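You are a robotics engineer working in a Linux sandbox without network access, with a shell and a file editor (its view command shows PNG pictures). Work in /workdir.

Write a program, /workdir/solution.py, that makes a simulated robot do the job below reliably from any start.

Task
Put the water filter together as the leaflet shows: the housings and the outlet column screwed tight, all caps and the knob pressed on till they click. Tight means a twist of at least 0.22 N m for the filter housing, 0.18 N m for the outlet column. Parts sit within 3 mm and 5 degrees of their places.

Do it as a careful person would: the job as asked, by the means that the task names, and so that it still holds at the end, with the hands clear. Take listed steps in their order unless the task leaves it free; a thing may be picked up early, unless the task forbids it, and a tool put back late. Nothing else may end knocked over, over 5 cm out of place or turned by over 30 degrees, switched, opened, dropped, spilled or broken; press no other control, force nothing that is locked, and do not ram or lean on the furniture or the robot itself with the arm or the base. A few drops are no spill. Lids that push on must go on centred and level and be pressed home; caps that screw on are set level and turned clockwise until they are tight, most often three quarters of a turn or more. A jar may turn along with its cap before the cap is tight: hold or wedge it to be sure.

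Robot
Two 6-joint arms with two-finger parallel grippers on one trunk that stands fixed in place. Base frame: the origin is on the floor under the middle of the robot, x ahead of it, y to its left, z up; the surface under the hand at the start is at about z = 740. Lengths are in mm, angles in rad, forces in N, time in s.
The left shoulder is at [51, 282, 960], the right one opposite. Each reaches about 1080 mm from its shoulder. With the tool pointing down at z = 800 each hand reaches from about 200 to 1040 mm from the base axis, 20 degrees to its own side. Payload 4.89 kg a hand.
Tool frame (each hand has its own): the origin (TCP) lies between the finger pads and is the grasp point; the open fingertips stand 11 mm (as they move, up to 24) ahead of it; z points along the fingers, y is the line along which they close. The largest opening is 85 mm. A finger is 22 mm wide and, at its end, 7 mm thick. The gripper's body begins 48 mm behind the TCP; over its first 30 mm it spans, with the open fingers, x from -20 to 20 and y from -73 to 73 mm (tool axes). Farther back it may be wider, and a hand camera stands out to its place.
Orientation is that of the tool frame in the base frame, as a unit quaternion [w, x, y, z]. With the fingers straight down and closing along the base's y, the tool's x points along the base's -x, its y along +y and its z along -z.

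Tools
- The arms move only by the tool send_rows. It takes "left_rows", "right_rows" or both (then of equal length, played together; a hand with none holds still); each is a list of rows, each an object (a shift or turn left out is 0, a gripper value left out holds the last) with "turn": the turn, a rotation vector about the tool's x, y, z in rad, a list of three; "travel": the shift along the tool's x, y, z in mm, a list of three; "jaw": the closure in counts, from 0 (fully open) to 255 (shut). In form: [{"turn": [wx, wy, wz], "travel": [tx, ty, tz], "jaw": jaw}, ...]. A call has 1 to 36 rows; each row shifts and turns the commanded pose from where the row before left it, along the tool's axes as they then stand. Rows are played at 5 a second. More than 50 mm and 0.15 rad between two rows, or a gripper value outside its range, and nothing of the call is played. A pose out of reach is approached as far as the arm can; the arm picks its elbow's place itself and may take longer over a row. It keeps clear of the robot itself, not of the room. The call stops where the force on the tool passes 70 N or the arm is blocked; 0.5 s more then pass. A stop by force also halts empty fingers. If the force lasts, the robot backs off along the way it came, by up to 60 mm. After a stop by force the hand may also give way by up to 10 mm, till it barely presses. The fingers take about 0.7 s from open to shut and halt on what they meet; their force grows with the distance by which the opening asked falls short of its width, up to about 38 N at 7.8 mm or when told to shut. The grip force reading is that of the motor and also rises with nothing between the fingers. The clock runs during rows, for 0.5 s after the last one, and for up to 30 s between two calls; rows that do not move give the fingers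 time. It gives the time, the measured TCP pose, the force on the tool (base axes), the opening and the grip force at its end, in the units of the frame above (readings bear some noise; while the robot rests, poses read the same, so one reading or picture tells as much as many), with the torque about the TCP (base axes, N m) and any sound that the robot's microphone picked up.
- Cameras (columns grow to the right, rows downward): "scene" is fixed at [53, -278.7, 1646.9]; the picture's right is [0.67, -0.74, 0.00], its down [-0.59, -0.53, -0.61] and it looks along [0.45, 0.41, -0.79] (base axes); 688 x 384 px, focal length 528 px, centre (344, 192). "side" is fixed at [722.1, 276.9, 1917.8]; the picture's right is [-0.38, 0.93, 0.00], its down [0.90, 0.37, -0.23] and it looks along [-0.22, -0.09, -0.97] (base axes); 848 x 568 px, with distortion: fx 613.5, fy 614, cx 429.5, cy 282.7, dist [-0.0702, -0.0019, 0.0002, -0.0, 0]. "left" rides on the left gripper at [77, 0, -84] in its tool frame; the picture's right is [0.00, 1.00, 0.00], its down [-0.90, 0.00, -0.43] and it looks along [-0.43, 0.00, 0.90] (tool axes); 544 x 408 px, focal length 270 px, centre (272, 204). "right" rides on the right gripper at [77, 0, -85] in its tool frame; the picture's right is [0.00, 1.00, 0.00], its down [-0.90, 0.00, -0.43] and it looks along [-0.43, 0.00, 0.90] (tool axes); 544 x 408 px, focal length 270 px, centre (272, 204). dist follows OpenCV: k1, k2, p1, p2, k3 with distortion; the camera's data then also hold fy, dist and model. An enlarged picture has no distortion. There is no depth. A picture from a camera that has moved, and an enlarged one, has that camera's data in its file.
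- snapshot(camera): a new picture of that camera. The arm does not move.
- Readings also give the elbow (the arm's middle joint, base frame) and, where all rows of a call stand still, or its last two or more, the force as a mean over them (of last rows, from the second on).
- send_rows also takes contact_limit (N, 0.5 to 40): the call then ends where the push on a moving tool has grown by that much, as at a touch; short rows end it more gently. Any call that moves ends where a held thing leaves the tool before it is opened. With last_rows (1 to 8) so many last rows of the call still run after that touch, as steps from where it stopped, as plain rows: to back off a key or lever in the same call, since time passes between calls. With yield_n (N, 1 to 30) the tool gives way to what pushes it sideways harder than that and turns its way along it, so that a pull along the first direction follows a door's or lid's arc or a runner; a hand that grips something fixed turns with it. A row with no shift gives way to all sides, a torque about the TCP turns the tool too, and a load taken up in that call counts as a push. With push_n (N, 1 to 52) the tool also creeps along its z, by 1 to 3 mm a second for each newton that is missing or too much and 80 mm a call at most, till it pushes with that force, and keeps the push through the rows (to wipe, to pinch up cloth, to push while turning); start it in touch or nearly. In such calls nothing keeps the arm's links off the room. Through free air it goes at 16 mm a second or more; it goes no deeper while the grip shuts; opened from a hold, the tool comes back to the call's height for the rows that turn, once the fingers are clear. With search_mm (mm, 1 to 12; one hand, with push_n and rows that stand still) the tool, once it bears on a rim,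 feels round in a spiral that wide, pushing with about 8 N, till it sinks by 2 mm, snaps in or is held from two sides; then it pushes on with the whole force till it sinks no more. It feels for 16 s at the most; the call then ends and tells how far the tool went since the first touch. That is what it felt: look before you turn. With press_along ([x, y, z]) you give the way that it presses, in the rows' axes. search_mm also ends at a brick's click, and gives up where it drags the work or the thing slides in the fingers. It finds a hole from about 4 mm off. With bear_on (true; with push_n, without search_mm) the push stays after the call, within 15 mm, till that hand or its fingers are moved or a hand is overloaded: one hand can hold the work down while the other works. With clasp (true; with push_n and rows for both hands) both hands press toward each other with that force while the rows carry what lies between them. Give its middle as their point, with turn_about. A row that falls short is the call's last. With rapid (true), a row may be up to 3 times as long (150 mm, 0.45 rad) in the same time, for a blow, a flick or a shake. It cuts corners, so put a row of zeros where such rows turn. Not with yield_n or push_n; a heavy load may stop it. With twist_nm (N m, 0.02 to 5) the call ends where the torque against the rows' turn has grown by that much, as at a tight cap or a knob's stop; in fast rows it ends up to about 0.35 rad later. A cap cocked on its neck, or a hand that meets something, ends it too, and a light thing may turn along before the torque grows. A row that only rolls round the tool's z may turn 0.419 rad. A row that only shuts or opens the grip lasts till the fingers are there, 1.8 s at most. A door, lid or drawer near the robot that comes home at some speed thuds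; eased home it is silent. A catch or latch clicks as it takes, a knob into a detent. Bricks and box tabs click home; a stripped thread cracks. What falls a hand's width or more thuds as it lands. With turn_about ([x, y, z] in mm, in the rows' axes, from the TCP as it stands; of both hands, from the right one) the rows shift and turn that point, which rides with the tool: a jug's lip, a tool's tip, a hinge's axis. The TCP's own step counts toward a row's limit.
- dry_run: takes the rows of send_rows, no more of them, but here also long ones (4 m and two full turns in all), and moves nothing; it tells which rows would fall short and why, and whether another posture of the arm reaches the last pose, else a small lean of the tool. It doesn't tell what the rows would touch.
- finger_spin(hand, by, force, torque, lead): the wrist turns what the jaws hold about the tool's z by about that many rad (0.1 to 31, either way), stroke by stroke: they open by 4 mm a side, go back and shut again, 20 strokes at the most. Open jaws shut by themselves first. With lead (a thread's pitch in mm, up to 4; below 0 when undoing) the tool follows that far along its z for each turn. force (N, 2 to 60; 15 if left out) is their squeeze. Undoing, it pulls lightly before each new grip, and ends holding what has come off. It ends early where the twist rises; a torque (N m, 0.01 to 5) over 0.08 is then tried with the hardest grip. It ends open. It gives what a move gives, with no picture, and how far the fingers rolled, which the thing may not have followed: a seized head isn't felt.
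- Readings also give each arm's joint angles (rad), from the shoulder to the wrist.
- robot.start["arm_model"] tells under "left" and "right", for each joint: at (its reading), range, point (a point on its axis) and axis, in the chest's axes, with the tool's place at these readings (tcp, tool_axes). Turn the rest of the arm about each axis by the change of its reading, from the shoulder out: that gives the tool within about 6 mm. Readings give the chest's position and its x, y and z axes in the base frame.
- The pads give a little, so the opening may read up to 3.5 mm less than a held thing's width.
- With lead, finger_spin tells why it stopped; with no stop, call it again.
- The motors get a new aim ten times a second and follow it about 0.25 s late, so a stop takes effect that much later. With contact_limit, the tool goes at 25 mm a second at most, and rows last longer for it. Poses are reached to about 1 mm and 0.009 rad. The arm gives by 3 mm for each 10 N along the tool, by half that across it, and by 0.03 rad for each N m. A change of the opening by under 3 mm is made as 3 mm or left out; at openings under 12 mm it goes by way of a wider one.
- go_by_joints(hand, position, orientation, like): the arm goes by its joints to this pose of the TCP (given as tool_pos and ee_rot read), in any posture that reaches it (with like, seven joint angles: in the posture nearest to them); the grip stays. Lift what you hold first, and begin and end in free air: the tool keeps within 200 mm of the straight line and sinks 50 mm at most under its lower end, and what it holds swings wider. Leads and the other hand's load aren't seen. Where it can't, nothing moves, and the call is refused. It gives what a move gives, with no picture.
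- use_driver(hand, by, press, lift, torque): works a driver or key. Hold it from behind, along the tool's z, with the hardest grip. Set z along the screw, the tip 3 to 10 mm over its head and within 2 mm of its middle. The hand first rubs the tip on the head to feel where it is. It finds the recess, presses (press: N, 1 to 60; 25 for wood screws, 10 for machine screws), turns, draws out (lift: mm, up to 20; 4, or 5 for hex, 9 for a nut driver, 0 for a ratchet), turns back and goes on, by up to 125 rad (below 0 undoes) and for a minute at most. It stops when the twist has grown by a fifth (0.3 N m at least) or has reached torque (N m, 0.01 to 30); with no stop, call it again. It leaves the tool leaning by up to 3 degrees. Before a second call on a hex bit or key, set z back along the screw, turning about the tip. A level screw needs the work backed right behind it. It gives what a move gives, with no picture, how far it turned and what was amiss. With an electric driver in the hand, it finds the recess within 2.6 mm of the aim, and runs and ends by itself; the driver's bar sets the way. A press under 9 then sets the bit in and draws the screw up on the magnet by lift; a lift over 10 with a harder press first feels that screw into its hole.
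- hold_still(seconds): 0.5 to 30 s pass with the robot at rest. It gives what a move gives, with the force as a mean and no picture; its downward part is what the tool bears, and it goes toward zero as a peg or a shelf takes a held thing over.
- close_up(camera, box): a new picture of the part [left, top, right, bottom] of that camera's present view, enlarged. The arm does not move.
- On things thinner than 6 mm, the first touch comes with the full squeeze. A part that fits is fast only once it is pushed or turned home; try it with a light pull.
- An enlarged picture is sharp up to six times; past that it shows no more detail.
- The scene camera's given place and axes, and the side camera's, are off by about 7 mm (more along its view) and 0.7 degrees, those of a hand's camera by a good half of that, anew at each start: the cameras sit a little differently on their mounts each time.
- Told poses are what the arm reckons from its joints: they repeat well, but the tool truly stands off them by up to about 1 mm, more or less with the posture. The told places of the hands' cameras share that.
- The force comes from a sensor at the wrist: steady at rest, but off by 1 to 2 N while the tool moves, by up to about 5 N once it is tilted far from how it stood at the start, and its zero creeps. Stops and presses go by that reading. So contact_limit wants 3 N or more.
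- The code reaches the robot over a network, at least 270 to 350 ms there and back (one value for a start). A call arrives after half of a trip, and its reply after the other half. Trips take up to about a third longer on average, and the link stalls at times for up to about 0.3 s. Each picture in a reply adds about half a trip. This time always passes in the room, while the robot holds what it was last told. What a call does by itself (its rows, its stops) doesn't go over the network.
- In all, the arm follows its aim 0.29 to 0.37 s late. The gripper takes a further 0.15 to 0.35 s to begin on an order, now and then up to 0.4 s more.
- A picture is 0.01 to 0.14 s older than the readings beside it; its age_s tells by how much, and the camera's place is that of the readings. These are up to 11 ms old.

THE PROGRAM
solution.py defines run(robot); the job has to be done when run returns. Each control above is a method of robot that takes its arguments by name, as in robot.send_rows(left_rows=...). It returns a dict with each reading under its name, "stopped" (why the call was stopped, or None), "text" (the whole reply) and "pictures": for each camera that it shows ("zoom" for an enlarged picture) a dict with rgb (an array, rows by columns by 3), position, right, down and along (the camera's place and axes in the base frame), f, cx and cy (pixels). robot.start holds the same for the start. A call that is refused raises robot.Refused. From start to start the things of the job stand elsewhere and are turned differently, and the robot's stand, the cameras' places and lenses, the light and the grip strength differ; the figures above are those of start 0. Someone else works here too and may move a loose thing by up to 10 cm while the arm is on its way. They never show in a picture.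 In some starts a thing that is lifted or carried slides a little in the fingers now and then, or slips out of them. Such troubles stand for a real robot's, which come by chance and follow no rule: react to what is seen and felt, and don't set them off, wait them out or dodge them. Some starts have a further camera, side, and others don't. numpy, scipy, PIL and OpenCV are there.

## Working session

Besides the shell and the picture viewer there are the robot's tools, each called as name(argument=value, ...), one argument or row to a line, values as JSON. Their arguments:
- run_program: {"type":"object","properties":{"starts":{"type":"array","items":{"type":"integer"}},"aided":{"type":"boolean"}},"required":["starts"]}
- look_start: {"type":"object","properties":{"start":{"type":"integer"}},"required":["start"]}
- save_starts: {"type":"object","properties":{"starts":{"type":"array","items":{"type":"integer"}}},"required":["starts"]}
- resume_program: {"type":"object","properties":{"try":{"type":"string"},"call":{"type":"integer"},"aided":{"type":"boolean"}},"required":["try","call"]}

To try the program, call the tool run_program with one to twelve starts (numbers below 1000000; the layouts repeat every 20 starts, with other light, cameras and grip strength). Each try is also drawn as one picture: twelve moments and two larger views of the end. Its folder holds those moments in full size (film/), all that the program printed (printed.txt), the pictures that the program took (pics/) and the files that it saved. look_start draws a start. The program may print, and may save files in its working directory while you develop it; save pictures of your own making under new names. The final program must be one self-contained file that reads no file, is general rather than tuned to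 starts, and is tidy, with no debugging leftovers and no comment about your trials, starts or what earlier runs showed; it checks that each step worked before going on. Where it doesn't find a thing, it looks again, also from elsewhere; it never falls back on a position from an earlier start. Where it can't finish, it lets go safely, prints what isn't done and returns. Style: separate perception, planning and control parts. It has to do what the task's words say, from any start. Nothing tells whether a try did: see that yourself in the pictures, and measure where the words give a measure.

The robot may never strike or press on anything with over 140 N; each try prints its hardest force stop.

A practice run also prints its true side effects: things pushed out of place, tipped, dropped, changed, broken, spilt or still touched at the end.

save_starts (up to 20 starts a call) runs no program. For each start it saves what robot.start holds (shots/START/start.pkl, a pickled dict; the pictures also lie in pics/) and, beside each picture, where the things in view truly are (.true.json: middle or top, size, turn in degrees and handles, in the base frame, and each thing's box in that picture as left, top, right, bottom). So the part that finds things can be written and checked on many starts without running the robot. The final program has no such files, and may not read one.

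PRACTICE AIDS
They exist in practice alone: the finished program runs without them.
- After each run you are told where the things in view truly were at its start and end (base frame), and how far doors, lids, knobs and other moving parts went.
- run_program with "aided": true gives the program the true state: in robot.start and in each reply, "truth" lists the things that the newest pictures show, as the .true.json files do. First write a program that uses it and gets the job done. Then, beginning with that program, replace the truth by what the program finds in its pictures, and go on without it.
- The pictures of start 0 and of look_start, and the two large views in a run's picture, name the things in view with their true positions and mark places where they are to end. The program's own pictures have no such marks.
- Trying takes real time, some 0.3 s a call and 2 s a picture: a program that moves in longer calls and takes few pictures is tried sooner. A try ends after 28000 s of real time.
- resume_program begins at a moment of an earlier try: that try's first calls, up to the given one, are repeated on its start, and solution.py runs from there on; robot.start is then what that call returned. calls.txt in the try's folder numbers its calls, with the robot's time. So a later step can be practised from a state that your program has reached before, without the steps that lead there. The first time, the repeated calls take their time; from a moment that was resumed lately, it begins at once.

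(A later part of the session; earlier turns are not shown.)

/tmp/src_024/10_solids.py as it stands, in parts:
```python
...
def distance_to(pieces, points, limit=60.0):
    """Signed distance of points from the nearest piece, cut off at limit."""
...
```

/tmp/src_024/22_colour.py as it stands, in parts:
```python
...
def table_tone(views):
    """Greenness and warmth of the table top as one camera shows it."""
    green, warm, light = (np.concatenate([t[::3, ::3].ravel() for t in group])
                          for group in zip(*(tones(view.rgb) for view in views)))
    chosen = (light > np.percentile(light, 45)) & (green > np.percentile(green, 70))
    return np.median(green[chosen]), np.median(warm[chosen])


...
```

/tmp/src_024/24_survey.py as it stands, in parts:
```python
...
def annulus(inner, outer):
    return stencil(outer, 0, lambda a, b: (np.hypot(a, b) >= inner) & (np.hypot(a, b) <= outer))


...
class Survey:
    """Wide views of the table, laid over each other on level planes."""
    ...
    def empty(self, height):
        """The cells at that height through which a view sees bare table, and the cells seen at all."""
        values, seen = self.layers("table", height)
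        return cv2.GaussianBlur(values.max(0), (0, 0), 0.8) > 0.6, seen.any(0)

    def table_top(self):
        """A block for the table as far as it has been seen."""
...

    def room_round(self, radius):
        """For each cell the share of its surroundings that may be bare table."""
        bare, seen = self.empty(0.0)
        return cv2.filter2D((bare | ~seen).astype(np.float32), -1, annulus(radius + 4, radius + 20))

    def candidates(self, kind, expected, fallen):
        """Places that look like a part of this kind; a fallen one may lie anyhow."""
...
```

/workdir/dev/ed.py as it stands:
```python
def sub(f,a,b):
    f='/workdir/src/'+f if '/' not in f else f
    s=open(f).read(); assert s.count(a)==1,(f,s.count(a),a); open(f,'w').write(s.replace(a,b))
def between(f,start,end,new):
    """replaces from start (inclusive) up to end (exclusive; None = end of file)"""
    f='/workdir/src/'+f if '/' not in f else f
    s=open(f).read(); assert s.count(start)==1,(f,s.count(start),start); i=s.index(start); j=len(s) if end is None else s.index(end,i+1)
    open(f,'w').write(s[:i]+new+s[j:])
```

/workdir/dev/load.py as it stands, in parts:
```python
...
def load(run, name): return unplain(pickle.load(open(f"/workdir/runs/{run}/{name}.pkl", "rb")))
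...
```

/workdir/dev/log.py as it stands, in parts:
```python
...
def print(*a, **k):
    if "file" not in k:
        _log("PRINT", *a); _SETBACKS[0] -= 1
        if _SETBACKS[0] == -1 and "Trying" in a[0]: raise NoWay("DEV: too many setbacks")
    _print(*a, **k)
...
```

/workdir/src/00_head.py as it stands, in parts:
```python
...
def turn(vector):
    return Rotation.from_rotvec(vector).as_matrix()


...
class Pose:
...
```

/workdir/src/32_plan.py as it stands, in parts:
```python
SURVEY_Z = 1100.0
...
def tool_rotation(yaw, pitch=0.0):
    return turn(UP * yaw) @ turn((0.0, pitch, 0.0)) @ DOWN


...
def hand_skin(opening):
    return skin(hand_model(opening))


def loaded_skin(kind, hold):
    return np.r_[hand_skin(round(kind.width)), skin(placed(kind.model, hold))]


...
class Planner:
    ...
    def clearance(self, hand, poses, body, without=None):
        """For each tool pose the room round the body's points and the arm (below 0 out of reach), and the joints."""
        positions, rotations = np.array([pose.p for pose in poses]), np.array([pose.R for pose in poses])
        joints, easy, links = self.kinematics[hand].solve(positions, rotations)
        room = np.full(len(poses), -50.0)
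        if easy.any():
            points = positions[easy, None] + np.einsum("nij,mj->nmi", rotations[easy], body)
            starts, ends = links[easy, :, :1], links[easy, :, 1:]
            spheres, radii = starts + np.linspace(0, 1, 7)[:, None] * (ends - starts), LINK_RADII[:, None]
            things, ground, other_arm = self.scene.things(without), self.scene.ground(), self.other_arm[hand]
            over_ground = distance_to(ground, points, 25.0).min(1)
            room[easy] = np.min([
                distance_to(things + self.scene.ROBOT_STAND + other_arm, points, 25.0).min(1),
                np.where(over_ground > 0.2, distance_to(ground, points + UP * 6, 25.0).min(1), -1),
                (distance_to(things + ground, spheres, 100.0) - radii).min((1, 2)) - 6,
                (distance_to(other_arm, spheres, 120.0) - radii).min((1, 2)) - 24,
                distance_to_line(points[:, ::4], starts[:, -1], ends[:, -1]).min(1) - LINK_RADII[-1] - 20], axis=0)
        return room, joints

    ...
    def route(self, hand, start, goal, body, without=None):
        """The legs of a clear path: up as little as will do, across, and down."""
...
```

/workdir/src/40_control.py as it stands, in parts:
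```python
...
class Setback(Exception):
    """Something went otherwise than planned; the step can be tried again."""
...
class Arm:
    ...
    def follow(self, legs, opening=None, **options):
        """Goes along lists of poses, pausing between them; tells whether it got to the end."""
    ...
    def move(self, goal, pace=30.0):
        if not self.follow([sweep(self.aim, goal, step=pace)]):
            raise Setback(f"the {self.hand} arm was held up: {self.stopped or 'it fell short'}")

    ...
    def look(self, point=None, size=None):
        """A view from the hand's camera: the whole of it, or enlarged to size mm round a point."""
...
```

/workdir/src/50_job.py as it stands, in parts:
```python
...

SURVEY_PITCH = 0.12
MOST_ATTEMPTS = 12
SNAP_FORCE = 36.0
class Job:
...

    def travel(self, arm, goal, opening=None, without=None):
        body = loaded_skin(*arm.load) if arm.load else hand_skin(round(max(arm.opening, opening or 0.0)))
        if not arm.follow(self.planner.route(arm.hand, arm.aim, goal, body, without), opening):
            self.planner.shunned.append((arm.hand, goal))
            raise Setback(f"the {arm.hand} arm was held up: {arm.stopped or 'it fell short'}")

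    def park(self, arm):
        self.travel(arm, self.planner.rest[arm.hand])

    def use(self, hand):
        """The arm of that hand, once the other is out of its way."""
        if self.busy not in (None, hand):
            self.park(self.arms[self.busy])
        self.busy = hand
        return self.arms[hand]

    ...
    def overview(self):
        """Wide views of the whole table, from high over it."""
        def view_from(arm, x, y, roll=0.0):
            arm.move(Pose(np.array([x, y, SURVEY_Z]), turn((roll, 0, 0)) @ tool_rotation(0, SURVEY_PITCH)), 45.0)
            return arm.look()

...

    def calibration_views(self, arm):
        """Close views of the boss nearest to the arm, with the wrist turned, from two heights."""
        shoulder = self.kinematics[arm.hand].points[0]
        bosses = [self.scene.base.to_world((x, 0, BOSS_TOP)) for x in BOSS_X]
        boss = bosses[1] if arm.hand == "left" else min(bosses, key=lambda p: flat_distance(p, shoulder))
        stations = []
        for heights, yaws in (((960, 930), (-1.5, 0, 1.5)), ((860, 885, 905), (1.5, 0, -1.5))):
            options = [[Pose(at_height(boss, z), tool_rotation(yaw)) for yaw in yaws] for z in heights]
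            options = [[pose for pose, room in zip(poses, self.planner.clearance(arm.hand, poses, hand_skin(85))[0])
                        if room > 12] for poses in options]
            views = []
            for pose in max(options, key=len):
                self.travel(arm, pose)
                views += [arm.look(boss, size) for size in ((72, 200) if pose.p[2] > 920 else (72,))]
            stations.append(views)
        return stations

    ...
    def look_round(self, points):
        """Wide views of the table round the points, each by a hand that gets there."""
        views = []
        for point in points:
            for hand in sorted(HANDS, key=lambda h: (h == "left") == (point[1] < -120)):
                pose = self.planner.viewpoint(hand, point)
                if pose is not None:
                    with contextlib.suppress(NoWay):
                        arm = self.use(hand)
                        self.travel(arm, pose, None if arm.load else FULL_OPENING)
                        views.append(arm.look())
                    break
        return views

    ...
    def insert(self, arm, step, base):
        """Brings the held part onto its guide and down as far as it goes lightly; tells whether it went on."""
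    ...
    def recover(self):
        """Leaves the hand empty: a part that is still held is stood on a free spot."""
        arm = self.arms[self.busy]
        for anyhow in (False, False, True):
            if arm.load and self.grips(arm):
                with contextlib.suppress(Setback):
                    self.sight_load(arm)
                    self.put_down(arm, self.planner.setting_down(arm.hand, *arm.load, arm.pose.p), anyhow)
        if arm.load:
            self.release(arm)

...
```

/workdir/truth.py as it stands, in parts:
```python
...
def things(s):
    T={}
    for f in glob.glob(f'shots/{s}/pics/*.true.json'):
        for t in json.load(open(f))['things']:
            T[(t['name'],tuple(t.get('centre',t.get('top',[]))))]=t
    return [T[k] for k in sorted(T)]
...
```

View /workdir/pics/m.png

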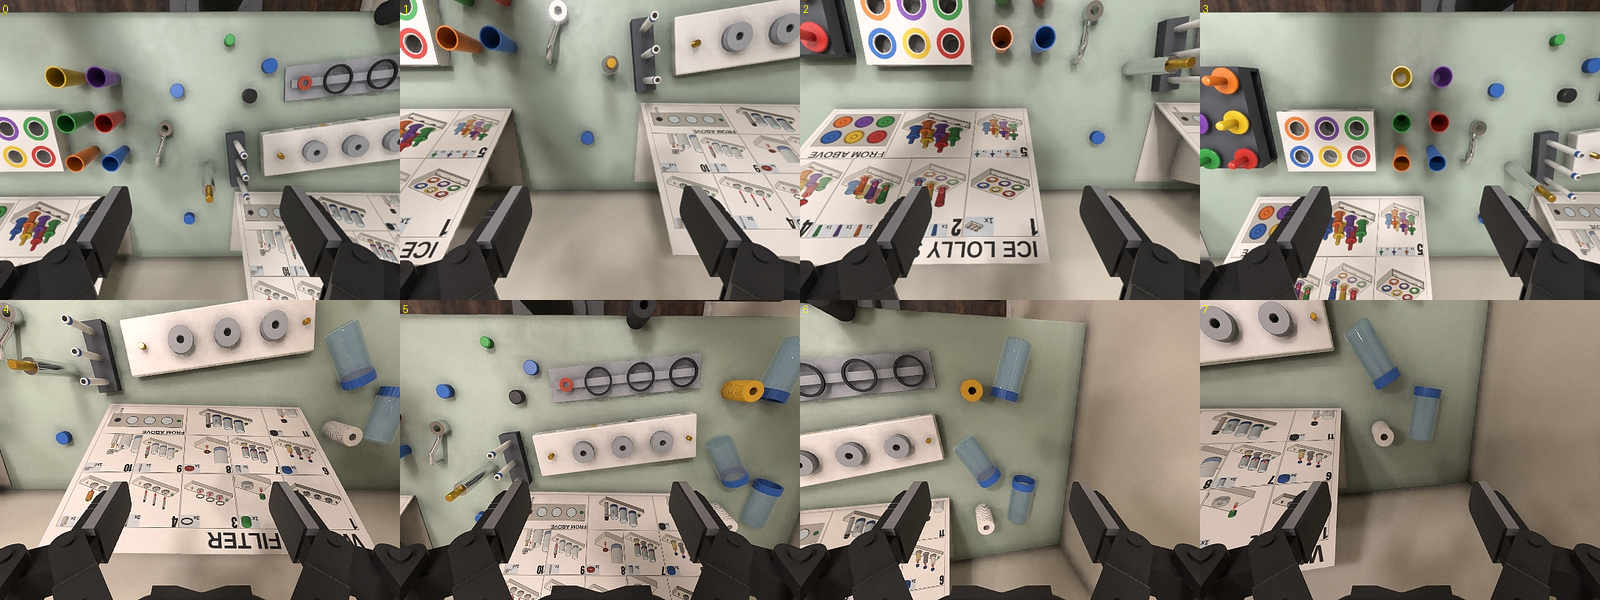

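```bash
cd /workdir; cat > /tmp/a.py <<'EOF'
import json,glob
for st in range(20):
    T={}
    for f in glob.glob(f'/workdir/shots/{st}/pics/*.true.json'):
        d=json.load(open(f)); d=d if isinstance(d,list) else d.get('things',d)
        for t in d:
            m=t.get('middle') or t.get('top'); T[(t['name'],round(m[0]),round(m[1]))]=m
    K=[k for k in T if any(w in k[0] for w in ('cartridge','filter','seal','washer','riser','retainer','knob','inlet','column'))]
    K.sort(key=lambda k:k[1]); 
    print(st,len(K),[(k[0].split()[0][:6],k[1],k[2]) for k in K[:2]],'| maxx',K[-1][1],'miny',min(k[2] for k in K),'maxy',max(k[2] for k in K),'base',[k[1:] for k in K if 'base' in k[0]], sorted({k[0].split()[0] for k in T if k not in K})[:4])
EOF
python3 /tmp/a.py
```

```text
Traceback (most recent call last):
  File "/tmp/a.py", line 7, in <module>
    m=t.get('middle') or t.get('top'); T[(t['name'],round(m[0]),round(m[1]))]=m
                                                          ~^^^
TypeError: 'NoneType' object is not subscriptable
```

```bash
cd /workdir; cat truth.py | head -20; head -c 500 $(ls shots/7/pics/*.true.json | head -1)
```

```text
import json,glob,sys
def things(s):
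    T={}
    for f in glob.glob(f'shots/{s}/pics/*.true.json'):
        for t in json.load(open(f))['things']:
            T[(t['name'],tuple(t.get('centre',t.get('top',[]))))]=t
    return [T[k] for k in sorted(T)]
if __name__=='__main__':
    for s in sys.argv[1:]:
        print('start',s)
        for t in things(s):
            print('  ',t['name'],t.get('centre'),t['size'],t['yaw'],t['tilt'],t['foot_top_z'],{k:v for k,v in t.items() if k not in('name','centre','size','yaw','tilt','foot_top_z','box')} or '')
{"time_s": 0.0, "things": [{"name": "filter base", "centre": [450.0, 237.0, 764.0], "size": [360.0, 100.0, 49.0], "yaw": -82.0, "tilt": 0, "foot_top_z": [740.0, 789.0], "box": [0, 0, 317, 131]}, {"name": "housing seal", "centre": [295.0, 373.0, 758.0], "size": [57.0, 57.0, 5.0], "yaw": -84.0, "tilt": 0, "foot_top_z": [756.0, 761.0]}, {"name": "riser pipe", "centre": [444.0, -2.0, 798.0], "size": [12.0, 12.0, 100.0], "yaw": -82.0, "tilt": 0, "foot_top_z": [748.0, 848.0]}, {"name": "sediment cartr
```

```bash
cd /workdir; cat > /tmp/a.py <<'EOF'
import sys; sys.path.insert(0,'/workdir')
from truth import things
for st in range(20):
    T=[(t['name'],round(t['centre'][0]),round(t['centre'][1])) for t in things(st) if t.get('centre')]
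    K=[k for k in T if any(w in k[0] for w in ('cartridge','filter','seal','washer','riser','retainer','knob','inlet','column'))]
    K.sort(key=lambda k:k[1]); 
    print(st,len(K),[(k[0].split()[0][:6],k[1],k[2]) for k in K[:2]],'| maxx',K[-1][1],'y',min(k[2] for k in K),max(k[2] for k in K),'base',[k[1:] for k in K if 'base' in k[0]], sorted({k[0].split()[0] for k in T if k not in K})[:3])
EOF
python3 /tmp/a.py
```

```text
0 16 [('carbon', 377, 402), ('filter', 408, 516)] | maxx 836 y -128 647 base [(601, 201)] []
1 16 [('sedime', 324, 415), ('outlet', 384, 24)] | maxx 764 y -226 656 base [(582, 200)] []
2 16 [('carbon', 381, 299), ('sedime', 390, 210)] | maxx 708 y -202 561 base [(613, 153)] []
3 16 [('sedime', 335, 109), ('filter', 401, -21)] | maxx 632 y -163 601 base [(600, 159)] []
4 16 [('resin', 210, 281), ('sedime', 219, 355)] | maxx 527 y -179 644 base [(493, 197)] []
5 16 [('sedime', 296, 225), ('filter', 342, -180)] | maxx 605 y -336 472 base [(517, 57)] []
6 16 [('filter', 322, 382), ('retain', 341, 73)] | maxx 542 y -148 624 base [(516, 246)] []
7 16 [('carbon', 194, 273), ('retain', 286, 59)] | maxx 637 y -170 570 base [(450, 237)] []
8 16 [('retain', 272, -200), ('housin', 319, 240)] | maxx 712 y -218 516 base [(553, 139)] []
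9 16 [('retain', 372, 320), ('filter', 380, 470)] | maxx 703 y -156 712 base [(598, 265)] []
10 16 [('filter', 292, 565), ('carbon', 309, 396)] | maxx 725 y -114 693 base [(526, 249)] []
11 16 [('carbon', 224, 190), ('filter', 282, 549)] | maxx 552 y -274 549 base [(449, 197)] []
12 16 [('resin', 322, 469), ('carbon', 327, 580)] | maxx 659 y -197 664 base [(595, 281)] []
13 16 [('sedime', 214, 282), ('carbon', 231, 352)] | maxx 495 y -154 599 base [(462, 242)] []
14 16 [('filter', 227, 421), ('filter', 263, 329)] | maxx 614 y -285 440 base [(436, 108)] []
15 16 [('retain', 270, -56), ('outlet', 306, 17)] | maxx 695 y -235 601 base [(521, 164)] []
16 16 [('filter', 356, 510), ('resin', 361, 281)] | maxx 688 y -144 668 base [(622, 203)] []
17 16 [('housin', 301, 257), ('carbon', 302, 496)] | maxx 560 y -211 602 base [(464, 168)] []
18 16 [('retain', 370, 77), ('filter', 379, 444)] | maxx 690 y -194 596 base [(597, 94)] []
19 16 [('sedime', 323, 320), ('filter', 357, 583)] | maxx 615 y -207 653 base [(538, 196)] []
```

```bash
cd /workdir; python3 - <<'EOF'
exec(open('/workdir/dev/ed.py').read())
J='50_job.py'
sub('32_plan.py','(distance_to(things + ground, spheres, 100.0) - radii).min((1, 2)) - 6,','(distance_to(things + ground, spheres[:, :5], 100.0) - radii[:5]).min((1, 2)) - 6,')
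sub(J,'SURVEY_PITCH = 0.12\n','NEAR_ROW, FAR_ROW = (380.0, 0.26), (600.0, 0.12)\n')
between(J,'        def view_from(','    def calibration_views','''        def view_from(arm, row, y, roll=0.0):
            x, pitch = row
            arm.move(Pose(np.array([x, y, SURVEY_Z]), turn((roll, 0, 0)) @ tool_rotation(0, pitch)), 45.0)
            return arm.look()

        left, right = self.arms.values()
        views = [view_from(right, row, y) for row, y in ((NEAR_ROW, -80), (FAR_ROW, -80), (FAR_ROW, -330), (NEAR_ROW, -330))]
        inner = [view_from(left, row, 200) for row in (FAR_ROW, NEAR_ROW)]
        table = Survey(inner, {"left": table_tone(inner)}).table_top()
        y = min(480.0, table.at.p[1] + table.half[1] - 200)
        return views + inner + [view_from(left, row, y, 0.2) for row in (NEAR_ROW, FAR_ROW)]

''')
between(J,'    def travel(','    def park(','''    def travel(self, arm, goal, opening=None, without=None):
        body = loaded_skin(*arm.load) if arm.load else hand_skin(round(max(arm.opening, opening or 0.0)))
        try:
            legs = self.planner.route(arm.hand, arm.aim, goal, body, without)
        except NoWay:
            legs = None
        if legs is None or not arm.follow(legs, opening):
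            self.planner.shunned.append((arm.hand, goal))
            raise Setback(f"the {arm.hand} arm did not get there: {arm.stopped or 'the way is barred'}")

''')
sub(J,'                    with contextlib.suppress(NoWay):\n                        arm = self.use(hand)','                    with contextlib.suppress(Setback):\n                        arm = self.use(hand)')
S='24_survey.py'
sub(S,'''    def room_round(self, radius):
        """For each cell the share of its surroundings that may be bare table."""
        bare, seen = self.empty(0.0)
        return cv2.filter2D((bare | ~seen).astype(np.float32), -1, annulus(radius + 4, radius + 20))
''','''    def room_round(self, radius):
        """For each cell the share of its surroundings that may be bare table or lie before the table."""
        bare, seen = self.empty(0.0)
        before = np.cumsum(ndimage.maximum_filter1d(bare, 41, axis=1), 0) == 0
        return cv2.filter2D((bare | ~seen | before).astype(np.float32), -1, annulus(radius + 4, radius + 20))
''')
EOF
python3 dev/p1.py 7 4 2>&1 | cut -c1-150 | tail -12; ./build.sh dev/log.py
```

```text
start 7
   seal left STAGE [310. 394. 781.]  -30/ 11 20.4 -> [424. -49. 766.]  -60/ 11 cost 1.5 z 889 t 4.6 0.5 
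   FAIL carbon cartridge no grasp reaches the carbon cartridge []
   lllLlllllllllLlLLlLLlllrr
   t=29
start 4
   llllllllllrrrLlLlLLlllll
   t=27
2224 solution.py
```

run_program(
  starts=[11,12,13,14,15,16,17,18,19,7],
)

```text
start 11: the program ran to its end; ended at 98 s after 49 calls; force stops 0; side effects: none; picture: runs/025_start11/film.png
truly, at the start (base frame, mm): filter base middle [449.0, 197.0, 764.0], turned 91.0 degrees; housing seal middle [338.0, 272.0, 758.0], turned -97.0 degrees; riser pipe middle [462.0, -123.0, 798.0], turned -86.0 degrees; sediment cartridge middle [446.0, 451.0, 776.0], turned -148.0 degrees; housing seal middle [327.0, 185.0, 758.0], turned -97.0 degrees; riser pipe middle [507.0, -121.0, 798.0], turned -86.0 degrees; carbon cartridge middle [224.0, 190.0, 776.0], turned 7.0 degrees; housing seal middle [316.0, 98.0, 758.0], turned -97.0 degrees; riser pipe middle [552.0, -118.0, 798.0], turned -86.0 degrees; resin cartridge middle [542.0, 334.0, 776.0], turned 7.0 degrees; outlet washer middle [307.0, 31.0, 758.0], turned -97.0 degrees; filter spout middle [304.0, -126.0, 760.0], turned 31.0 degrees; retainer cap middle [333.0, -274.0, 748.0], turned -80.0 degrees; filter housing middle [284.0, 407.0, 769.0], turned -13.0 degrees; retainer cap middle [510.0, -235.0, 748.0], turned 159.0 degrees; filter housing middle [282.0, 549.0, 769.0], turned -138.0 degrees
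truly, at the end (base frame, mm): filter base middle [449.0, 197.0, 764.0], turned 91.0 degrees; housing seal middle [338.0, 272.0, 758.0], turned -97.0 degrees; riser pipe middle [462.0, -123.0, 798.0], turned -86.0 degrees; sediment cartridge middle [446.0, 451.0, 776.0], turned -148.0 degrees; housing seal middle [327.0, 185.0, 758.0], turned -97.0 degrees; riser pipe middle [507.0, -121.0, 798.0], turned -86.0 degrees; carbon cartridge middle [224.0, 190.0, 776.0], turned 7.0 degrees; housing seal middle [316.0, 98.0, 758.0], turned -97.0 degrees; riser pipe middle [552.0, -118.0, 798.0], turned -86.0 degrees; resin cartridge middle [542.0, 334.0, 776.0], turned 7.0 degrees; outlet washer middle [307.0, 31.0, 758.0], turned -97.0 degrees; filter spout middle [304.0, -126.0, 760.0], turned 31.0 degrees; retainer cap middle [333.0, -274.0, 748.0], turned -80.0 degrees; filter housing middle [284.0, 407.0, 769.0], turned -13.0 degrees; retainer cap middle [510.0, -235.0, 748.0], turned 159.0 degrees; filter housing middle [282.0, 549.0, 769.0], turned -138.0 degrees
Stopped: no grasp reaches the inlet cap. Not fitted: inlet cap, seal, seal, seal, riser pipe, riser pipe, riser pipe, sediment cartridge, carbon cartridge, resin cartridge, retainer cap, retainer cap, retainer cap, housing, housing, housing, outlet washer, outlet column, spout, knob.
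calls 49 clock 97.8 real 174

start 12: the program ran to its end; ended at 1275 s after 477 calls; force stops 0; side effects: none; picture: runs/025_start12/film.png
truly, at the start (base frame, mm): filter base middle [595.0, 281.0, 764.0], turned -96.0 degrees; housing seal middle [403.0, 338.0, 758.0], turned -90.0 degrees; riser pipe middle [467.0, -96.0, 798.0], turned -53.0 degrees; sediment cartridge middle [327.0, 389.0, 776.0], turned -77.0 degrees; housing seal middle [403.0, 250.0, 758.0], turned -90.0 degrees; riser pipe middle [503.0, -69.0, 798.0], turned -53.0 degrees; carbon cartridge middle [327.0, 580.0, 776.0], turned -83.0 degrees; housing seal middle [403.0, 162.0, 758.0], turned -90.0 degrees; riser pipe middle [539.0, -42.0, 798.0], turned -53.0 degrees; resin cartridge middle [322.0, 469.0, 776.0], turned -147.0 degrees; outlet washer middle [403.0, 95.0, 758.0], turned -90.0 degrees; filter spout middle [390.0, -197.0, 760.0], turned -79.0 degrees; retainer cap middle [350.0, -17.0, 748.0], turned -145.0 degrees; filter housing middle [442.0, 664.0, 769.0], turned -153.0 degrees; retainer cap middle [659.0, -157.0, 748.0], turned -178.0 degrees; filter housing middle [574.0, 558.0, 769.0], turned -96.0 degrees
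truly, at the end (base frame, mm): filter base middle [595.0, 280.0, 764.0], turned -96.0 degrees; housing seal middle [607.0, 379.0, 774.0], turned -90.0 degrees; riser pipe middle [607.0, 380.0, 824.0], turned 4.0 degrees; sediment cartridge middle [606.0, 380.0, 825.0], turned -94.0 degrees; housing seal middle [597.0, 294.0, 774.0], turned -91.0 degrees; riser pipe middle [597.0, 294.0, 824.0], turned -5.0 degrees; carbon cartridge middle [597.0, 295.0, 825.0], turned -143.0 degrees; housing seal middle [587.0, 209.0, 774.0], turned -74.0 degrees; riser pipe middle [588.0, 209.0, 824.0], turned -39.0 degrees; resin cartridge middle [588.0, 209.0, 825.0], turned 152.0 degrees; outlet washer middle [580.0, 136.0, 774.0], turned 9.0 degrees; filter spout middle [390.0, -197.0, 760.0], turned -79.0 degrees; retainer cap middle [607.0, 380.0, 870.0], turned -88.0 degrees; filter housing middle [587.0, 208.0, 834.0], turned -36.0 degrees; retainer cap middle [597.0, 294.0, 870.0], turned -148.0 degrees; filter housing middle [607.0, 379.0, 834.0], turned -37.0 degrees
Trying again: the seal does not go on.
Stopped: no grasp reaches the spout. Not fitted: spout, knob.
calls 477 clock 1274.5 real 2804

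start 13: the program ran to its end; ended at 1699 s after 680 calls; force stops 1, the hardest at 70 N; side effects: none; picture: runs/025_start13/film.png
truly, at the start (base frame, mm): filter base middle [462.0, 242.0, 764.0], turned -80.0 degrees; housing seal middle [309.0, 323.0, 758.0], turned -88.0 degrees; riser pipe middle [406.0, 9.0, 798.0], turned -99.0 degrees; sediment cartridge middle [214.0, 282.0, 776.0], turned 120.0 degrees; housing seal middle [312.0, 235.0, 758.0], turned -88.0 degrees; riser pipe middle [451.0, 2.0, 798.0], turned -99.0 degrees; carbon cartridge middle [231.0, 352.0, 776.0], turned 10.0 degrees; housing seal middle [314.0, 147.0, 758.0], turned -88.0 degrees; riser pipe middle [495.0, -5.0, 798.0], turned -99.0 degrees; resin cartridge middle [263.0, 466.0, 776.0], turned 78.0 degrees; outlet washer middle [316.0, 80.0, 758.0], turned -88.0 degrees; filter spout middle [366.0, -154.0, 760.0], turned -167.0 degrees; retainer cap middle [252.0, -64.0, 748.0], turned -137.0 degrees; filter housing middle [235.0, 575.0, 769.0], turned -22.0 degrees; retainer cap middle [310.0, -48.0, 748.0], turned -179.0 degrees; filter housing middle [381.0, 599.0, 769.0], turned -164.0 degrees
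truly, at the end (base frame, mm): filter base middle [462.0, 242.0, 764.0], turned -80.0 degrees; housing seal middle [459.0, 256.0, 774.0], turned -58.0 degrees; riser pipe middle [474.0, 171.0, 824.0], turned -85.0 degrees; sediment cartridge middle [445.0, 341.0, 825.0], turned 150.0 degrees; housing seal middle [445.0, 341.0, 774.0], turned -75.0 degrees; riser pipe middle [459.0, 256.0, 824.0], turned -68.0 degrees; carbon cartridge middle [458.0, 256.0, 825.0], turned 11.0 degrees; housing seal middle [474.0, 171.0, 774.0], turned -89.0 degrees; riser pipe middle [444.0, 340.0, 824.0], turned -54.0 degrees; resin cartridge middle [474.0, 171.0, 825.0], turned 155.0 degrees; outlet washer middle [487.0, 99.0, 774.0], turned -59.0 degrees; filter spout middle [448.0, 93.0, 912.0], turned -81.0 degrees; retainer cap middle [474.0, 171.0, 870.0], turned -90.0 degrees; filter housing middle [459.0, 256.0, 834.0], turned -173.0 degrees; retainer cap middle [459.0, 256.0, 870.0], turned -146.0 degrees; filter housing middle [474.0, 171.0, 834.0], turned -167.0 degrees
Trying again: the inlet cap has slipped out.
Trying again: the sediment cartridge is not where it was.
Trying again: the resin cartridge has slipped out.
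Trying again: the resin cartridge has slipped out.
Trying again: something is in the way of the housing.
Trying again: the housing has slipped out.
Trying again: the spout does not go on.
The filter is put together.
calls 680 clock 1698.5 real 3422

start 14: the program ran to its end; ended at 1433 s after 529 calls; force stops 0; side effects: none; picture: runs/025_start14/film.png
truly, at the start (base frame, mm): filter base middle [436.0, 108.0, 764.0], turned -90.0 degrees; housing seal middle [303.0, 238.0, 758.0], turned -90.0 degrees; riser pipe middle [530.0, -106.0, 798.0], turned -69.0 degrees; sediment cartridge middle [452.0, 359.0, 776.0], turned -18.0 degrees; housing seal middle [303.0, 150.0, 758.0], turned -90.0 degrees; riser pipe middle [572.0, -90.0, 798.0], turned -69.0 degrees; carbon cartridge middle [446.0, 440.0, 776.0], turned -49.0 degrees; housing seal middle [303.0, 62.0, 758.0], turned -90.0 degrees; riser pipe middle [614.0, -74.0, 798.0], turned -69.0 degrees; resin cartridge middle [373.0, 391.0, 776.0], turned -82.0 degrees; outlet washer middle [303.0, -5.0, 758.0], turned -90.0 degrees; filter spout middle [286.0, -192.0, 760.0], turned -158.0 degrees; retainer cap middle [535.0, -246.0, 748.0], turned -50.0 degrees; filter housing middle [227.0, 421.0, 769.0], turned 45.0 degrees; retainer cap middle [284.0, -285.0, 748.0], turned 11.0 degrees; filter housing middle [263.0, 329.0, 769.0], turned 5.0 degrees
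truly, at the end (base frame, mm): filter base middle [434.0, 110.0, 764.0], turned -90.0 degrees; housing seal middle [433.0, 210.0, 774.0], turned -90.0 degrees; riser pipe middle [433.0, 38.0, 824.0], turned -72.0 degrees; sediment cartridge middle [434.0, 209.0, 825.0], turned -45.0 degrees; housing seal middle [433.0, 38.0, 774.0], turned -104.0 degrees; riser pipe middle [434.0, 123.0, 824.0], turned -53.0 degrees; carbon cartridge middle [434.0, 123.0, 825.0], turned -93.0 degrees; housing seal middle [433.0, 123.0, 774.0], turned -74.0 degrees; riser pipe middle [434.0, 210.0, 824.0], turned -50.0 degrees; resin cartridge middle [433.0, 38.0, 825.0], turned -127.0 degrees; outlet washer middle [433.0, -36.0, 774.0], turned -82.0 degrees; filter spout middle [394.0, -34.0, 912.0], turned -92.0 degrees; retainer cap middle [434.0, 210.0, 870.0], turned -17.0 degrees; filter housing middle [434.0, 124.0, 834.0], turned 57.0 degrees; retainer cap middle [433.0, 38.0, 870.0], turned -18.0 degrees; filter housing middle [434.0, 210.0, 834.0], turned -131.0 degrees
Trying again: the left arm did not get there: the way is barred.
Trying again: the housing is not where it was.
The filter is put together.
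calls 529 clock 1433.0 real 3223

start 15: the program ran to its end; ended at 1352 s after 497 calls; force stops 0; side effects: none; picture: runs/025_start15/film.png
truly, at the start (base frame, mm): filter base middle [521.0, 164.0, 764.0], turned -89.0 degrees; housing seal middle [312.0, 260.0, 758.0], turned -91.0 degrees; riser pipe middle [459.0, -79.0, 798.0], turned -94.0 degrees; sediment cartridge middle [425.0, 402.0, 776.0], turned -20.0 degrees; housing seal middle [310.0, 172.0, 758.0], turned -91.0 degrees; riser pipe middle [504.0, -82.0, 798.0], turned -94.0 degrees; carbon cartridge middle [529.0, 583.0, 776.0], turned -34.0 degrees; housing seal middle [308.0, 84.0, 758.0], turned -91.0 degrees; riser pipe middle [548.0, -84.0, 798.0], turned -94.0 degrees; resin cartridge middle [695.0, 591.0, 776.0], turned 74.0 degrees; outlet washer middle [306.0, 17.0, 758.0], turned -91.0 degrees; filter spout middle [661.0, -235.0, 760.0], turned 69.0 degrees; retainer cap middle [388.0, -91.0, 748.0], turned -9.0 degrees; filter housing middle [542.0, 473.0, 769.0], turned -167.0 degrees; retainer cap middle [270.0, -56.0, 748.0], turned -90.0 degrees; filter housing middle [314.0, 601.0, 769.0], turned -105.0 degrees
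truly, at the end (base frame, mm): filter base middle [519.0, 165.0, 764.0], turned -89.0 degrees; housing seal middle [521.0, 94.0, 774.0], turned -108.0 degrees; riser pipe middle [519.0, 179.0, 824.0], turned -63.0 degrees; sediment cartridge middle [518.0, 265.0, 825.0], turned -35.0 degrees; housing seal middle [518.0, 179.0, 774.0], turned -89.0 degrees; riser pipe middle [521.0, 93.0, 824.0], turned -78.0 degrees; carbon cartridge middle [519.0, 179.0, 825.0], turned -4.0 degrees; housing seal middle [517.0, 265.0, 774.0], turned -61.0 degrees; riser pipe middle [517.0, 265.0, 824.0], turned -63.0 degrees; resin cartridge middle [521.0, 93.0, 825.0], turned 120.0 degrees; outlet washer middle [521.0, 20.0, 774.0], turned -79.0 degrees; filter spout middle [483.0, 19.0, 912.0], turned -89.0 degrees; retainer cap middle [517.0, 265.0, 870.0], turned 36.0 degrees; filter housing middle [517.0, 265.0, 834.0], turned -22.0 degrees; retainer cap middle [521.0, 93.0, 870.0], turned -59.0 degrees; filter housing middle [521.0, 93.0, 834.0], turned 174.0 degrees
The filter is put together.
calls 497 clock 1351.6 real 3025

start 16: the program ran to its end; ended at 1345 s after 527 calls; force stops 0; side effects: none; picture: runs/025_start16/film.png
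truly, at the start (base frame, mm): filter base middle [622.0, 203.0, 764.0], turned -101.0 degrees; housing seal middle [456.0, 312.0, 758.0], turned -89.0 degrees; riser pipe middle [599.0, -32.0, 798.0], turned -97.0 degrees; sediment cartridge middle [632.0, 668.0, 776.0], turned -176.0 degrees; housing seal middle [458.0, 224.0, 758.0], turned -89.0 degrees; riser pipe middle [643.0, -37.0, 798.0], turned -97.0 degrees; carbon cartridge middle [492.0, 633.0, 776.0], turned 117.0 degrees; housing seal middle [460.0, 136.0, 758.0], turned -89.0 degrees; riser pipe middle [688.0, -43.0, 798.0], turned -97.0 degrees; resin cartridge middle [361.0, 281.0, 776.0], turned 166.0 degrees; outlet washer middle [462.0, 69.0, 758.0], turned -89.0 degrees; filter spout middle [528.0, -144.0, 760.0], turned 17.0 degrees; retainer cap middle [474.0, -22.0, 748.0], turned -115.0 degrees; filter housing middle [493.0, 534.0, 769.0], turned 153.0 degrees; retainer cap middle [381.0, -86.0, 748.0], turned 30.0 degrees; filter housing middle [356.0, 510.0, 768.0], turned -24.0 degrees
truly, at the end (base frame, mm): filter base middle [620.0, 203.0, 764.0], turned -101.0 degrees; housing seal middle [622.0, 218.0, 774.0], turned -100.0 degrees; riser pipe middle [640.0, 302.0, 824.0], turned -68.0 degrees; sediment cartridge middle [639.0, 302.0, 825.0], turned -116.0 degrees; housing seal middle [640.0, 301.0, 774.0], turned -78.0 degrees; riser pipe middle [623.0, 217.0, 824.0], turned -67.0 degrees; carbon cartridge middle [624.0, 217.0, 825.0], turned 73.0 degrees; housing seal middle [606.0, 133.0, 774.0], turned -85.0 degrees; riser pipe middle [607.0, 132.0, 824.0], turned -82.0 degrees; resin cartridge middle [606.0, 133.0, 825.0], turned 150.0 degrees; outlet washer middle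 [593.0, 61.0, 774.0], turned -94.0 degrees; filter spout middle [555.0, 68.0, 912.0], turned -101.0 degrees; retainer cap middle [623.0, 217.0, 870.0], turned -85.0 degrees; filter housing middle [639.0, 302.0, 834.0], turned -23.0 degrees; retainer cap middle [640.0, 302.0, 870.0], turned 74.0 degrees; filter housing middle [623.0, 217.0, 834.0], turned -150.0 degrees
Trying again: the housing is not where it was.
Trying again: the left arm did not get there: the way is barred.
The filter is put together.
calls 527 clock 1344.8 real 2909

start 17: the program ran to its end; ended at 1625 s after 654 calls; force stops 0; side effects: none; picture: runs/025_start17/film.png
truly, at the start (base frame, mm): filter base middle [464.0, 168.0, 764.0], turned -87.0 degrees; housing seal middle [301.0, 257.0, 758.0], turned -88.0 degrees; riser pipe middle [402.0, -62.0, 798.0], turned -88.0 degrees; sediment cartridge middle [403.0, 430.0, 776.0], turned -135.0 degrees; housing seal middle [305.0, 169.0, 758.0], turned -88.0 degrees; riser pipe middle [447.0, -61.0, 798.0], turned -88.0 degrees; carbon cartridge middle [302.0, 496.0, 776.0], turned -113.0 degrees; housing seal middle [309.0, 81.0, 758.0], turned -88.0 degrees; riser pipe middle [492.0, -59.0, 798.0], turned -88.0 degrees; resin cartridge middle [482.0, 444.0, 776.0], turned 61.0 degrees; outlet washer middle [312.0, 14.0, 758.0], turned -88.0 degrees; filter spout middle [321.0, -106.0, 760.0], turned 20.0 degrees; retainer cap middle [521.0, -198.0, 748.0], turned -98.0 degrees; filter housing middle [373.0, 598.0, 769.0], turned 136.0 degrees; retainer cap middle [416.0, -211.0, 748.0], turned -91.0 degrees; filter housing middle [560.0, 602.0, 769.0], turned -162.0 degrees
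truly, at the end (base frame, mm): filter base middle [464.0, 168.0, 764.0], turned -87.0 degrees; housing seal middle [467.0, 96.0, 774.0], turned -155.0 degrees; riser pipe middle [459.0, 268.0, 824.0], turned -42.0 degrees; sediment cartridge middle [459.0, 268.0, 825.0], turned -164.0 degrees; housing seal middle [459.0, 267.0, 774.0], turned -69.0 degrees; riser pipe middle [467.0, 96.0, 824.0], turned -93.0 degrees; carbon cartridge middle [463.0, 182.0, 825.0], turned -173.0 degrees; housing seal middle [463.0, 182.0, 774.0], turned -70.0 degrees; riser pipe middle [463.0, 182.0, 824.0], turned -57.0 degrees; resin cartridge middle [467.0, 96.0, 825.0], turned 16.0 degrees; outlet washer middle [470.0, 23.0, 774.0], turned -73.0 degrees; filter spout middle [432.0, 21.0, 912.0], turned -86.0 degrees; retainer cap middle [459.0, 268.0, 870.0], turned -51.0 degrees; filter housing middle [467.0, 96.0, 834.0], turned -170.0 degrees; retainer cap middle [467.0, 96.0, 870.0], turned -75.0 degrees; filter housing middle [459.0, 268.0, 834.0], turned -173.0 degrees
Trying again: the seal does not go on.
Trying again: the seal does not go on.
Trying again: the seal does not go on.
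Trying again: the seal does not go on.
Trying again: the seal does not go on.
Trying again: the seal does not go on.
Trying again: the housing has slipped out.
Trying again: the outlet washer does not go on.
The filter is put together.
calls 654 clock 1624.8 real 3362

start 18: the program ran to its end; ended at 183 s after 79 calls; force stops 0; side effects: none; picture: runs/025_start18/film.png
truly, at the start (base frame, mm): filter base middle [597.0, 94.0, 764.0], turned -88.0 degrees; housing seal middle [442.0, 168.0, 758.0], turned -86.0 degrees; riser pipe middle [558.0, -135.0, 798.0], turned -90.0 degrees; sediment cartridge middle [528.0, 325.0, 776.0], turned -96.0 degrees; housing seal middle [447.0, 80.0, 758.0], turned -86.0 degrees; riser pipe middle [603.0, -135.0, 798.0], turned -90.0 degrees; carbon cartridge middle [600.0, 337.0, 776.0], turned -91.0 degrees; housing seal middle [452.0, -7.0, 758.0], turned -86.0 degrees; riser pipe middle [648.0, -135.0, 798.0], turned -90.0 degrees; resin cartridge middle [651.0, 596.0, 776.0], turned 133.0 degrees; outlet washer middle [457.0, -74.0, 758.0], turned -86.0 degrees; filter spout middle [597.0, -194.0, 760.0], turned -91.0 degrees; retainer cap middle [690.0, 109.0, 748.0], turned 1.0 degrees; filter housing middle [379.0, 444.0, 769.0], turned 152.0 degrees; retainer cap middle [370.0, 77.0, 748.0], turned -87.0 degrees; filter housing middle [490.0, 462.0, 769.0], turned 91.0 degrees
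truly, at the end (base frame, mm): filter base middle [597.0, 94.0, 764.0], turned -88.0 degrees; housing seal middle [442.0, 168.0, 758.0], turned -86.0 degrees; riser pipe middle [558.0, -135.0, 798.0], turned -90.0 degrees; sediment cartridge middle [528.0, 325.0, 776.0], turned -96.0 degrees; housing seal middle [447.0, 80.0, 758.0], turned -86.0 degrees; riser pipe middle [603.0, -135.0, 798.0], turned -90.0 degrees; carbon cartridge middle [600.0, 337.0, 776.0], turned -91.0 degrees; housing seal middle [452.0, -7.0, 758.0], turned -86.0 degrees; riser pipe middle [648.0, -135.0, 798.0], turned -90.0 degrees; resin cartridge middle [651.0, 596.0, 776.0], turned 133.0 degrees; outlet washer middle [457.0, -74.0, 758.0], turned -86.0 degrees; filter spout middle [597.0, -194.0, 760.0], turned -91.0 degrees; retainer cap middle [690.0, 109.0, 748.0], turned 1.0 degrees; filter housing middle [379.0, 444.0, 769.0], turned 152.0 degrees; retainer cap middle [370.0, 77.0, 748.0], turned -87.0 degrees; filter housing middle [490.0, 462.0, 769.0], turned 91.0 degrees
Stopped: no grasp reaches the inlet cap. Not fitted: inlet cap, seal, seal, seal, riser pipe, riser pipe, riser pipe, sediment cartridge, carbon cartridge, resin cartridge, retainer cap, retainer cap, retainer cap, housing, housing, housing, outlet washer, outlet column, spout, knob.
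calls 79 clock 182.3 real 285

start 19: the program ran to its end; ended at 1421 s after 511 calls; force stops 0; side effects: none; picture: runs/025_start19/film.png
truly, at the start (base frame, mm): filter base middle [538.0, 196.0, 764.0], turned -85.0 degrees; housing seal middle [418.0, 313.0, 758.0], turned -91.0 degrees; riser pipe middle [497.0, -54.0, 798.0], turned -93.0 degrees; sediment cartridge middle [323.0, 320.0, 776.0], turned -153.0 degrees; housing seal middle [417.0, 225.0, 758.0], turned -91.0 degrees; riser pipe middle [542.0, -57.0, 798.0], turned -93.0 degrees; carbon cartridge middle [615.0, 653.0, 776.0], turned 134.0 degrees; housing seal middle [416.0, 137.0, 758.0], turned -91.0 degrees; riser pipe middle [587.0, -59.0, 798.0], turned -93.0 degrees; resin cartridge middle [462.0, 552.0, 776.0], turned 6.0 degrees; outlet washer middle [415.0, 70.0, 758.0], turned -91.0 degrees; filter spout middle [609.0, -163.0, 760.0], turned -7.0 degrees; retainer cap middle [416.0, -207.0, 748.0], turned 126.0 degrees; filter housing middle [357.0, 583.0, 769.0], turned 149.0 degrees; retainer cap middle [368.0, 1.0, 748.0], turned 72.0 degrees; filter housing middle [505.0, 471.0, 769.0], turned -178.0 degrees
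truly, at the end (base frame, mm): filter base middle [537.0, 196.0, 764.0], turned -85.0 degrees; housing seal middle [543.0, 124.0, 774.0], turned -121.0 degrees; riser pipe middle [543.0, 124.0, 824.0], turned -78.0 degrees; sediment cartridge middle [528.0, 295.0, 825.0], turned -168.0 degrees; housing seal middle [536.0, 210.0, 774.0], turned -93.0 degrees; riser pipe middle [536.0, 210.0, 824.0], turned -75.0 degrees; carbon cartridge middle [535.0, 209.0, 825.0], turned 75.0 degrees; housing seal middle [528.0, 296.0, 774.0], turned -78.0 degrees; riser pipe middle [528.0, 295.0, 824.0], turned -62.0 degrees; resin cartridge middle [542.0, 124.0, 825.0], turned -33.0 degrees; outlet washer middle [549.0, 52.0, 774.0], turned -79.0 degrees; filter spout middle [510.0, 49.0, 912.0], turned -87.0 degrees; retainer cap middle [543.0, 124.0, 870.0], turned -160.0 degrees; filter housing middle [543.0, 124.0, 834.0], turned -172.0 degrees; retainer cap middle [536.0, 210.0, 870.0], turned 118.0 degrees; filter housing middle [528.0, 295.0, 834.0], turned 161.0 degrees
Trying again: the left arm did not get there: the way is barred.
Trying again: the housing has slipped out.
The filter is put together.
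calls 511 clock 1420.6 real 3073

start 7: the program ran to its end; ended at 1482 s after 558 calls; force stops 0; side effects: none; picture: runs/025_start7/film.png
truly, at the start (base frame, mm): filter base middle [450.0, 237.0, 764.0], turned -82.0 degrees; housing seal middle [295.0, 373.0, 758.0], turned -84.0 degrees; riser pipe middle [444.0, -2.0, 798.0], turned -82.0 degrees; sediment cartridge middle [637.0, 508.0, 776.0], turned 21.0 degrees; housing seal middle [303.0, 285.0, 758.0], turned -84.0 degrees; riser pipe middle [489.0, 4.0, 798.0], turned -82.0 degrees; carbon cartridge middle [194.0, 273.0, 776.0], turned -28.0 degrees; housing seal middle [312.0, 198.0, 758.0], turned -84.0 degrees; riser pipe middle [534.0, 10.0, 798.0], turned -82.0 degrees; resin cartridge middle [329.0, 486.0, 776.0], turned -10.0 degrees; outlet washer middle [319.0, 131.0, 758.0], turned -84.0 degrees; filter spout middle [450.0, -170.0, 760.0], turned 74.0 degrees; retainer cap middle [286.0, 59.0, 748.0], turned -103.0 degrees; filter housing middle [484.0, 495.0, 769.0], turned -148.0 degrees; retainer cap middle [334.0, -130.0, 748.0], turned 114.0 degrees; filter housing middle [292.0, 570.0, 769.0], turned 165.0 degrees
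truly, at the end (base frame, mm): filter base middle [450.0, 236.0, 764.0], turned -82.0 degrees; housing seal middle [460.0, 166.0, 774.0], turned -83.0 degrees; riser pipe middle [448.0, 250.0, 824.0], turned -53.0 degrees; sediment cartridge middle [437.0, 336.0, 825.0], turned 21.0 degrees; housing seal middle [436.0, 336.0, 774.0], turned -41.0 degrees; riser pipe middle [437.0, 335.0, 824.0], turned -39.0 degrees; carbon cartridge middle [449.0, 251.0, 825.0], turned -14.0 degrees; housing seal middle [448.0, 251.0, 774.0], turned -67.0 degrees; riser pipe middle [460.0, 165.0, 824.0], turned -53.0 degrees; resin cartridge middle [460.0, 165.0, 825.0], turned -70.0 degrees; outlet washer middle [469.0, 92.0, 774.0], turned -71.0 degrees; filter spout middle [431.0, 89.0, 912.0], turned -84.0 degrees; retainer cap middle [460.0, 165.0, 870.0], turned -44.0 degrees; filter housing middle [437.0, 335.0, 834.0], turned 13.0 degrees; retainer cap middle [448.0, 250.0, 870.0], turned 159.0 degrees; filter housing middle [448.0, 250.0, 834.0], turned -139.0 degrees
Trying again: the seal does not go on.
Trying again: the fingers missed the seal.
Trying again: the fingers missed the seal.
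Trying again: the housing is not where it was.
The filter is put together.
calls 558 clock 1481.7 real 3142
```

```bash
cd /workdir
for s in 11 18; do python3 truth.py $s | grep -i "inlet\|base" | cut -c1-100; grep "find\|calib\|PRINT" runs/025_start$s/log.txt | cut -c1-210; done
```

```text
   filter base [449.0, 197.0, 764.0] [360.0, 100.0, 49.0] 91.0 0 [740.0, 789.0] 
c32 t49 calibrated [6, 3, 1, 1, 1, 1] [ 1.81  2.21 -4.12] [ 0.1  -0.16 -0.1 ] [449.66 198.81 740.  ] 90.69
c48 t76 calibrated [6, 3, 1, 1, 1, 1] [ 2.66  0.47 -3.66] [-0.32 -0.06  0.52] [449.65 197.91 740.  ] 90.72
c48 t76    find housing [([285.0, 409.0, 768.0], 1.6, 0.61), ([613.0, 419.0, 769.0], 1.6, 0.58), ([283.0, 551.0, 768.0], 1.6, 0.52), ([249.0, 483.0, 768.0], 1.6, 0.01)]
c48 t76    find sediment cartridge [([446.0, 452.0, 777.0], 0.0, 0.82), ([602.0, -393.0, 776.0], 0.0, 0.25)]
c48 t76    find carbon cartridge [([225.0, 191.0, 777.0], 0.0, 0.56), ([192.0, -310.0, 776.0], 0.0, 0.05)]
c48 t76    find resin cartridge [([543.0, 335.0, 776.0], 0.0, 0.76), ([311.0, -441.0, 776.0], 0.0, 0.22)]
c48 t76    find seal [([339.0, 273.0, 758.0], 0.0, 0.58), ([317.0, 99.0, 758.0], 0.0, 0.56), ([328.0, 186.0, 758.0], 0.0, 0.55), ([341.0, 140.0, 759.0], 0.0, 0.05)]
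c48 t76    find outlet washer [([308.0, 32.0, 759.0], 0.0, 0.78), ([390.0, -358.0, 758.0], 0.0, 0.31)]
c48 t76    find outlet column [([651.0, -163.0, 813.0], 0.0, 0.56), ([310.0, -420.0, 813.0], 0.0, 0.18)]
c48 t76    find riser pipe [([508.0, -120.0, 798.0], 0.0, 0.29), ([553.0, -117.0, 798.0], 0.0, 0.27), ([463.0, -123.0, 798.0], 0.0, 0.21), ([467.0, -133.0, 798.0], 0.0, 0.05)]
c48 t76    find retainer cap [([510.0, -234.0, 748.0], 0.0, 0.74), ([666.0, -267.0, 748.0], 0.0, 0.68), ([334.0, -274.0, 748.0], 0.0, 0.64), ([466.0, -362.0, 748.0], 0.0, 0.25)]
c48 t76    find inlet cap [([710.0, -141.0, 749.0], 0.0, 0.7), ([389.0, -444.0, 749.0], 0.0, 0.14)]
c48 t76    find knob [([428.0, -246.0, 750.0], 0.0, 0.33), ([566.0, -109.0, 750.0], 0.0, 0.14)]
c48 t76    find spout [([285.0, -91.0, 750.0], 0.0, 0.46), ([329.0, 8.0, 750.0], 0.0, 0.31)]
c48 t76 PRINT Stopped: no grasp reaches the inlet cap. Not fitted: inlet cap, seal, seal, seal, riser pipe, riser pipe, riser pipe, sediment cartridge, carbon cartridge, resin cartridge, retainer cap, retainer 
   filter base [597.0, 94.0, 764.0] [360.0, 100.0, 49.0] -88.0 0 [740.0, 789.0] 
c32 t52 calibrated [6, 3, 1, 1, 1, 1] [ 0.52 -5.23  2.89] [-0.06 -0.45 -0.27] [597.36  95.69 740.  ] -87.24
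c48 t80 calibrated [6, 3, 1, 1, 1, 1] [-1.24  2.61  0.02] [-0.02 -0.12 -0.4 ] [597.19  94.37 740.  ] -87.40
c48 t80    find housing [([490.0, 462.0, 769.0], 1.6, 0.7), ([379.0, 445.0, 769.0], 1.6, 0.62), ([715.0, 429.0, 769.0], 1.6, 0.57), ([428.0, 420.0, 768.0], 1.6, 0.05)]
c48 t80    find sediment cartridge [([528.0, 325.0, 777.0], 0.0, 0.8), ([533.0, -543.0, 776.0], 0.0, 0.11)]
c48 t80    find carbon cartridge [([600.0, 338.0, 776.0], 0.0, 0.65), ([585.0, -126.0, 776.0], 0.0, 0.08)]
c48 t80    find resin cartridge [([651.0, 597.0, 776.0], 0.0, 0.84), ([457.0, -433.0, 776.0], 0.0, 0.24)]
c48 t80    find seal [([447.0, 82.0, 758.0], 0.0, 0.62), ([442.0, 169.0, 759.0], 0.0, 0.62), ([453.0, -6.0, 758.0], 0.0, 0.6), ([459.0, 126.0, 758.0], 0.0, 0.02)]
c48 t80    find outlet washer [([457.0, -73.0, 758.0], 0.0, 0.79), ([537.0, -361.0, 758.0], 0.0, 0.24)]
c48 t80    find outlet column [([815.0, -159.0, 813.0], 0.0, 0.69), ([587.0, -418.0, 813.0], 0.0, 0.21)]
c48 t80    find riser pipe [([559.0, -134.0, 798.0], 0.0, 0.33), ([604.0, -133.0, 798.0], 0.0, 0.31), ([648.0, -133.0, 798.0], 0.0, 0.3), ([601.0, -598.0, 798.0], 0.0, 0.0)]
c48 t80    find retainer cap [([690.0, 110.0, 749.0], 0.0, 0.77), ([447.0, -214.0, 749.0], 0.0, 0.75), ([370.0, 78.0, 749.0], 0.0, 0.74), ([631.0, -359.0, 748.0], 0.0, 0.21)]
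c48 t80    find inlet cap [([510.0, -302.0, 749.0], 0.0, 0.82), ([544.0, -435.0, 749.0], 0.0, 0.15)]
c48 t80    find knob [([749.0, -218.0, 750.0], 0.0, 0.33), ([629.0, -124.0, 750.0], 0.0, 0.12)]
c48 t80    find spout [([637.0, -193.0, 750.0], 0.0, 0.46), ([581.0, -126.0, 750.0], 0.0, 0.22)]
c78 t176 PRINT Stopped: no grasp reaches the inlet cap. Not fitted: inlet cap, seal, seal, seal, riser pipe, riser pipe, riser pipe, sediment cartridge, carbon cartridge, resin cartridge, retainer cap, retainer
```

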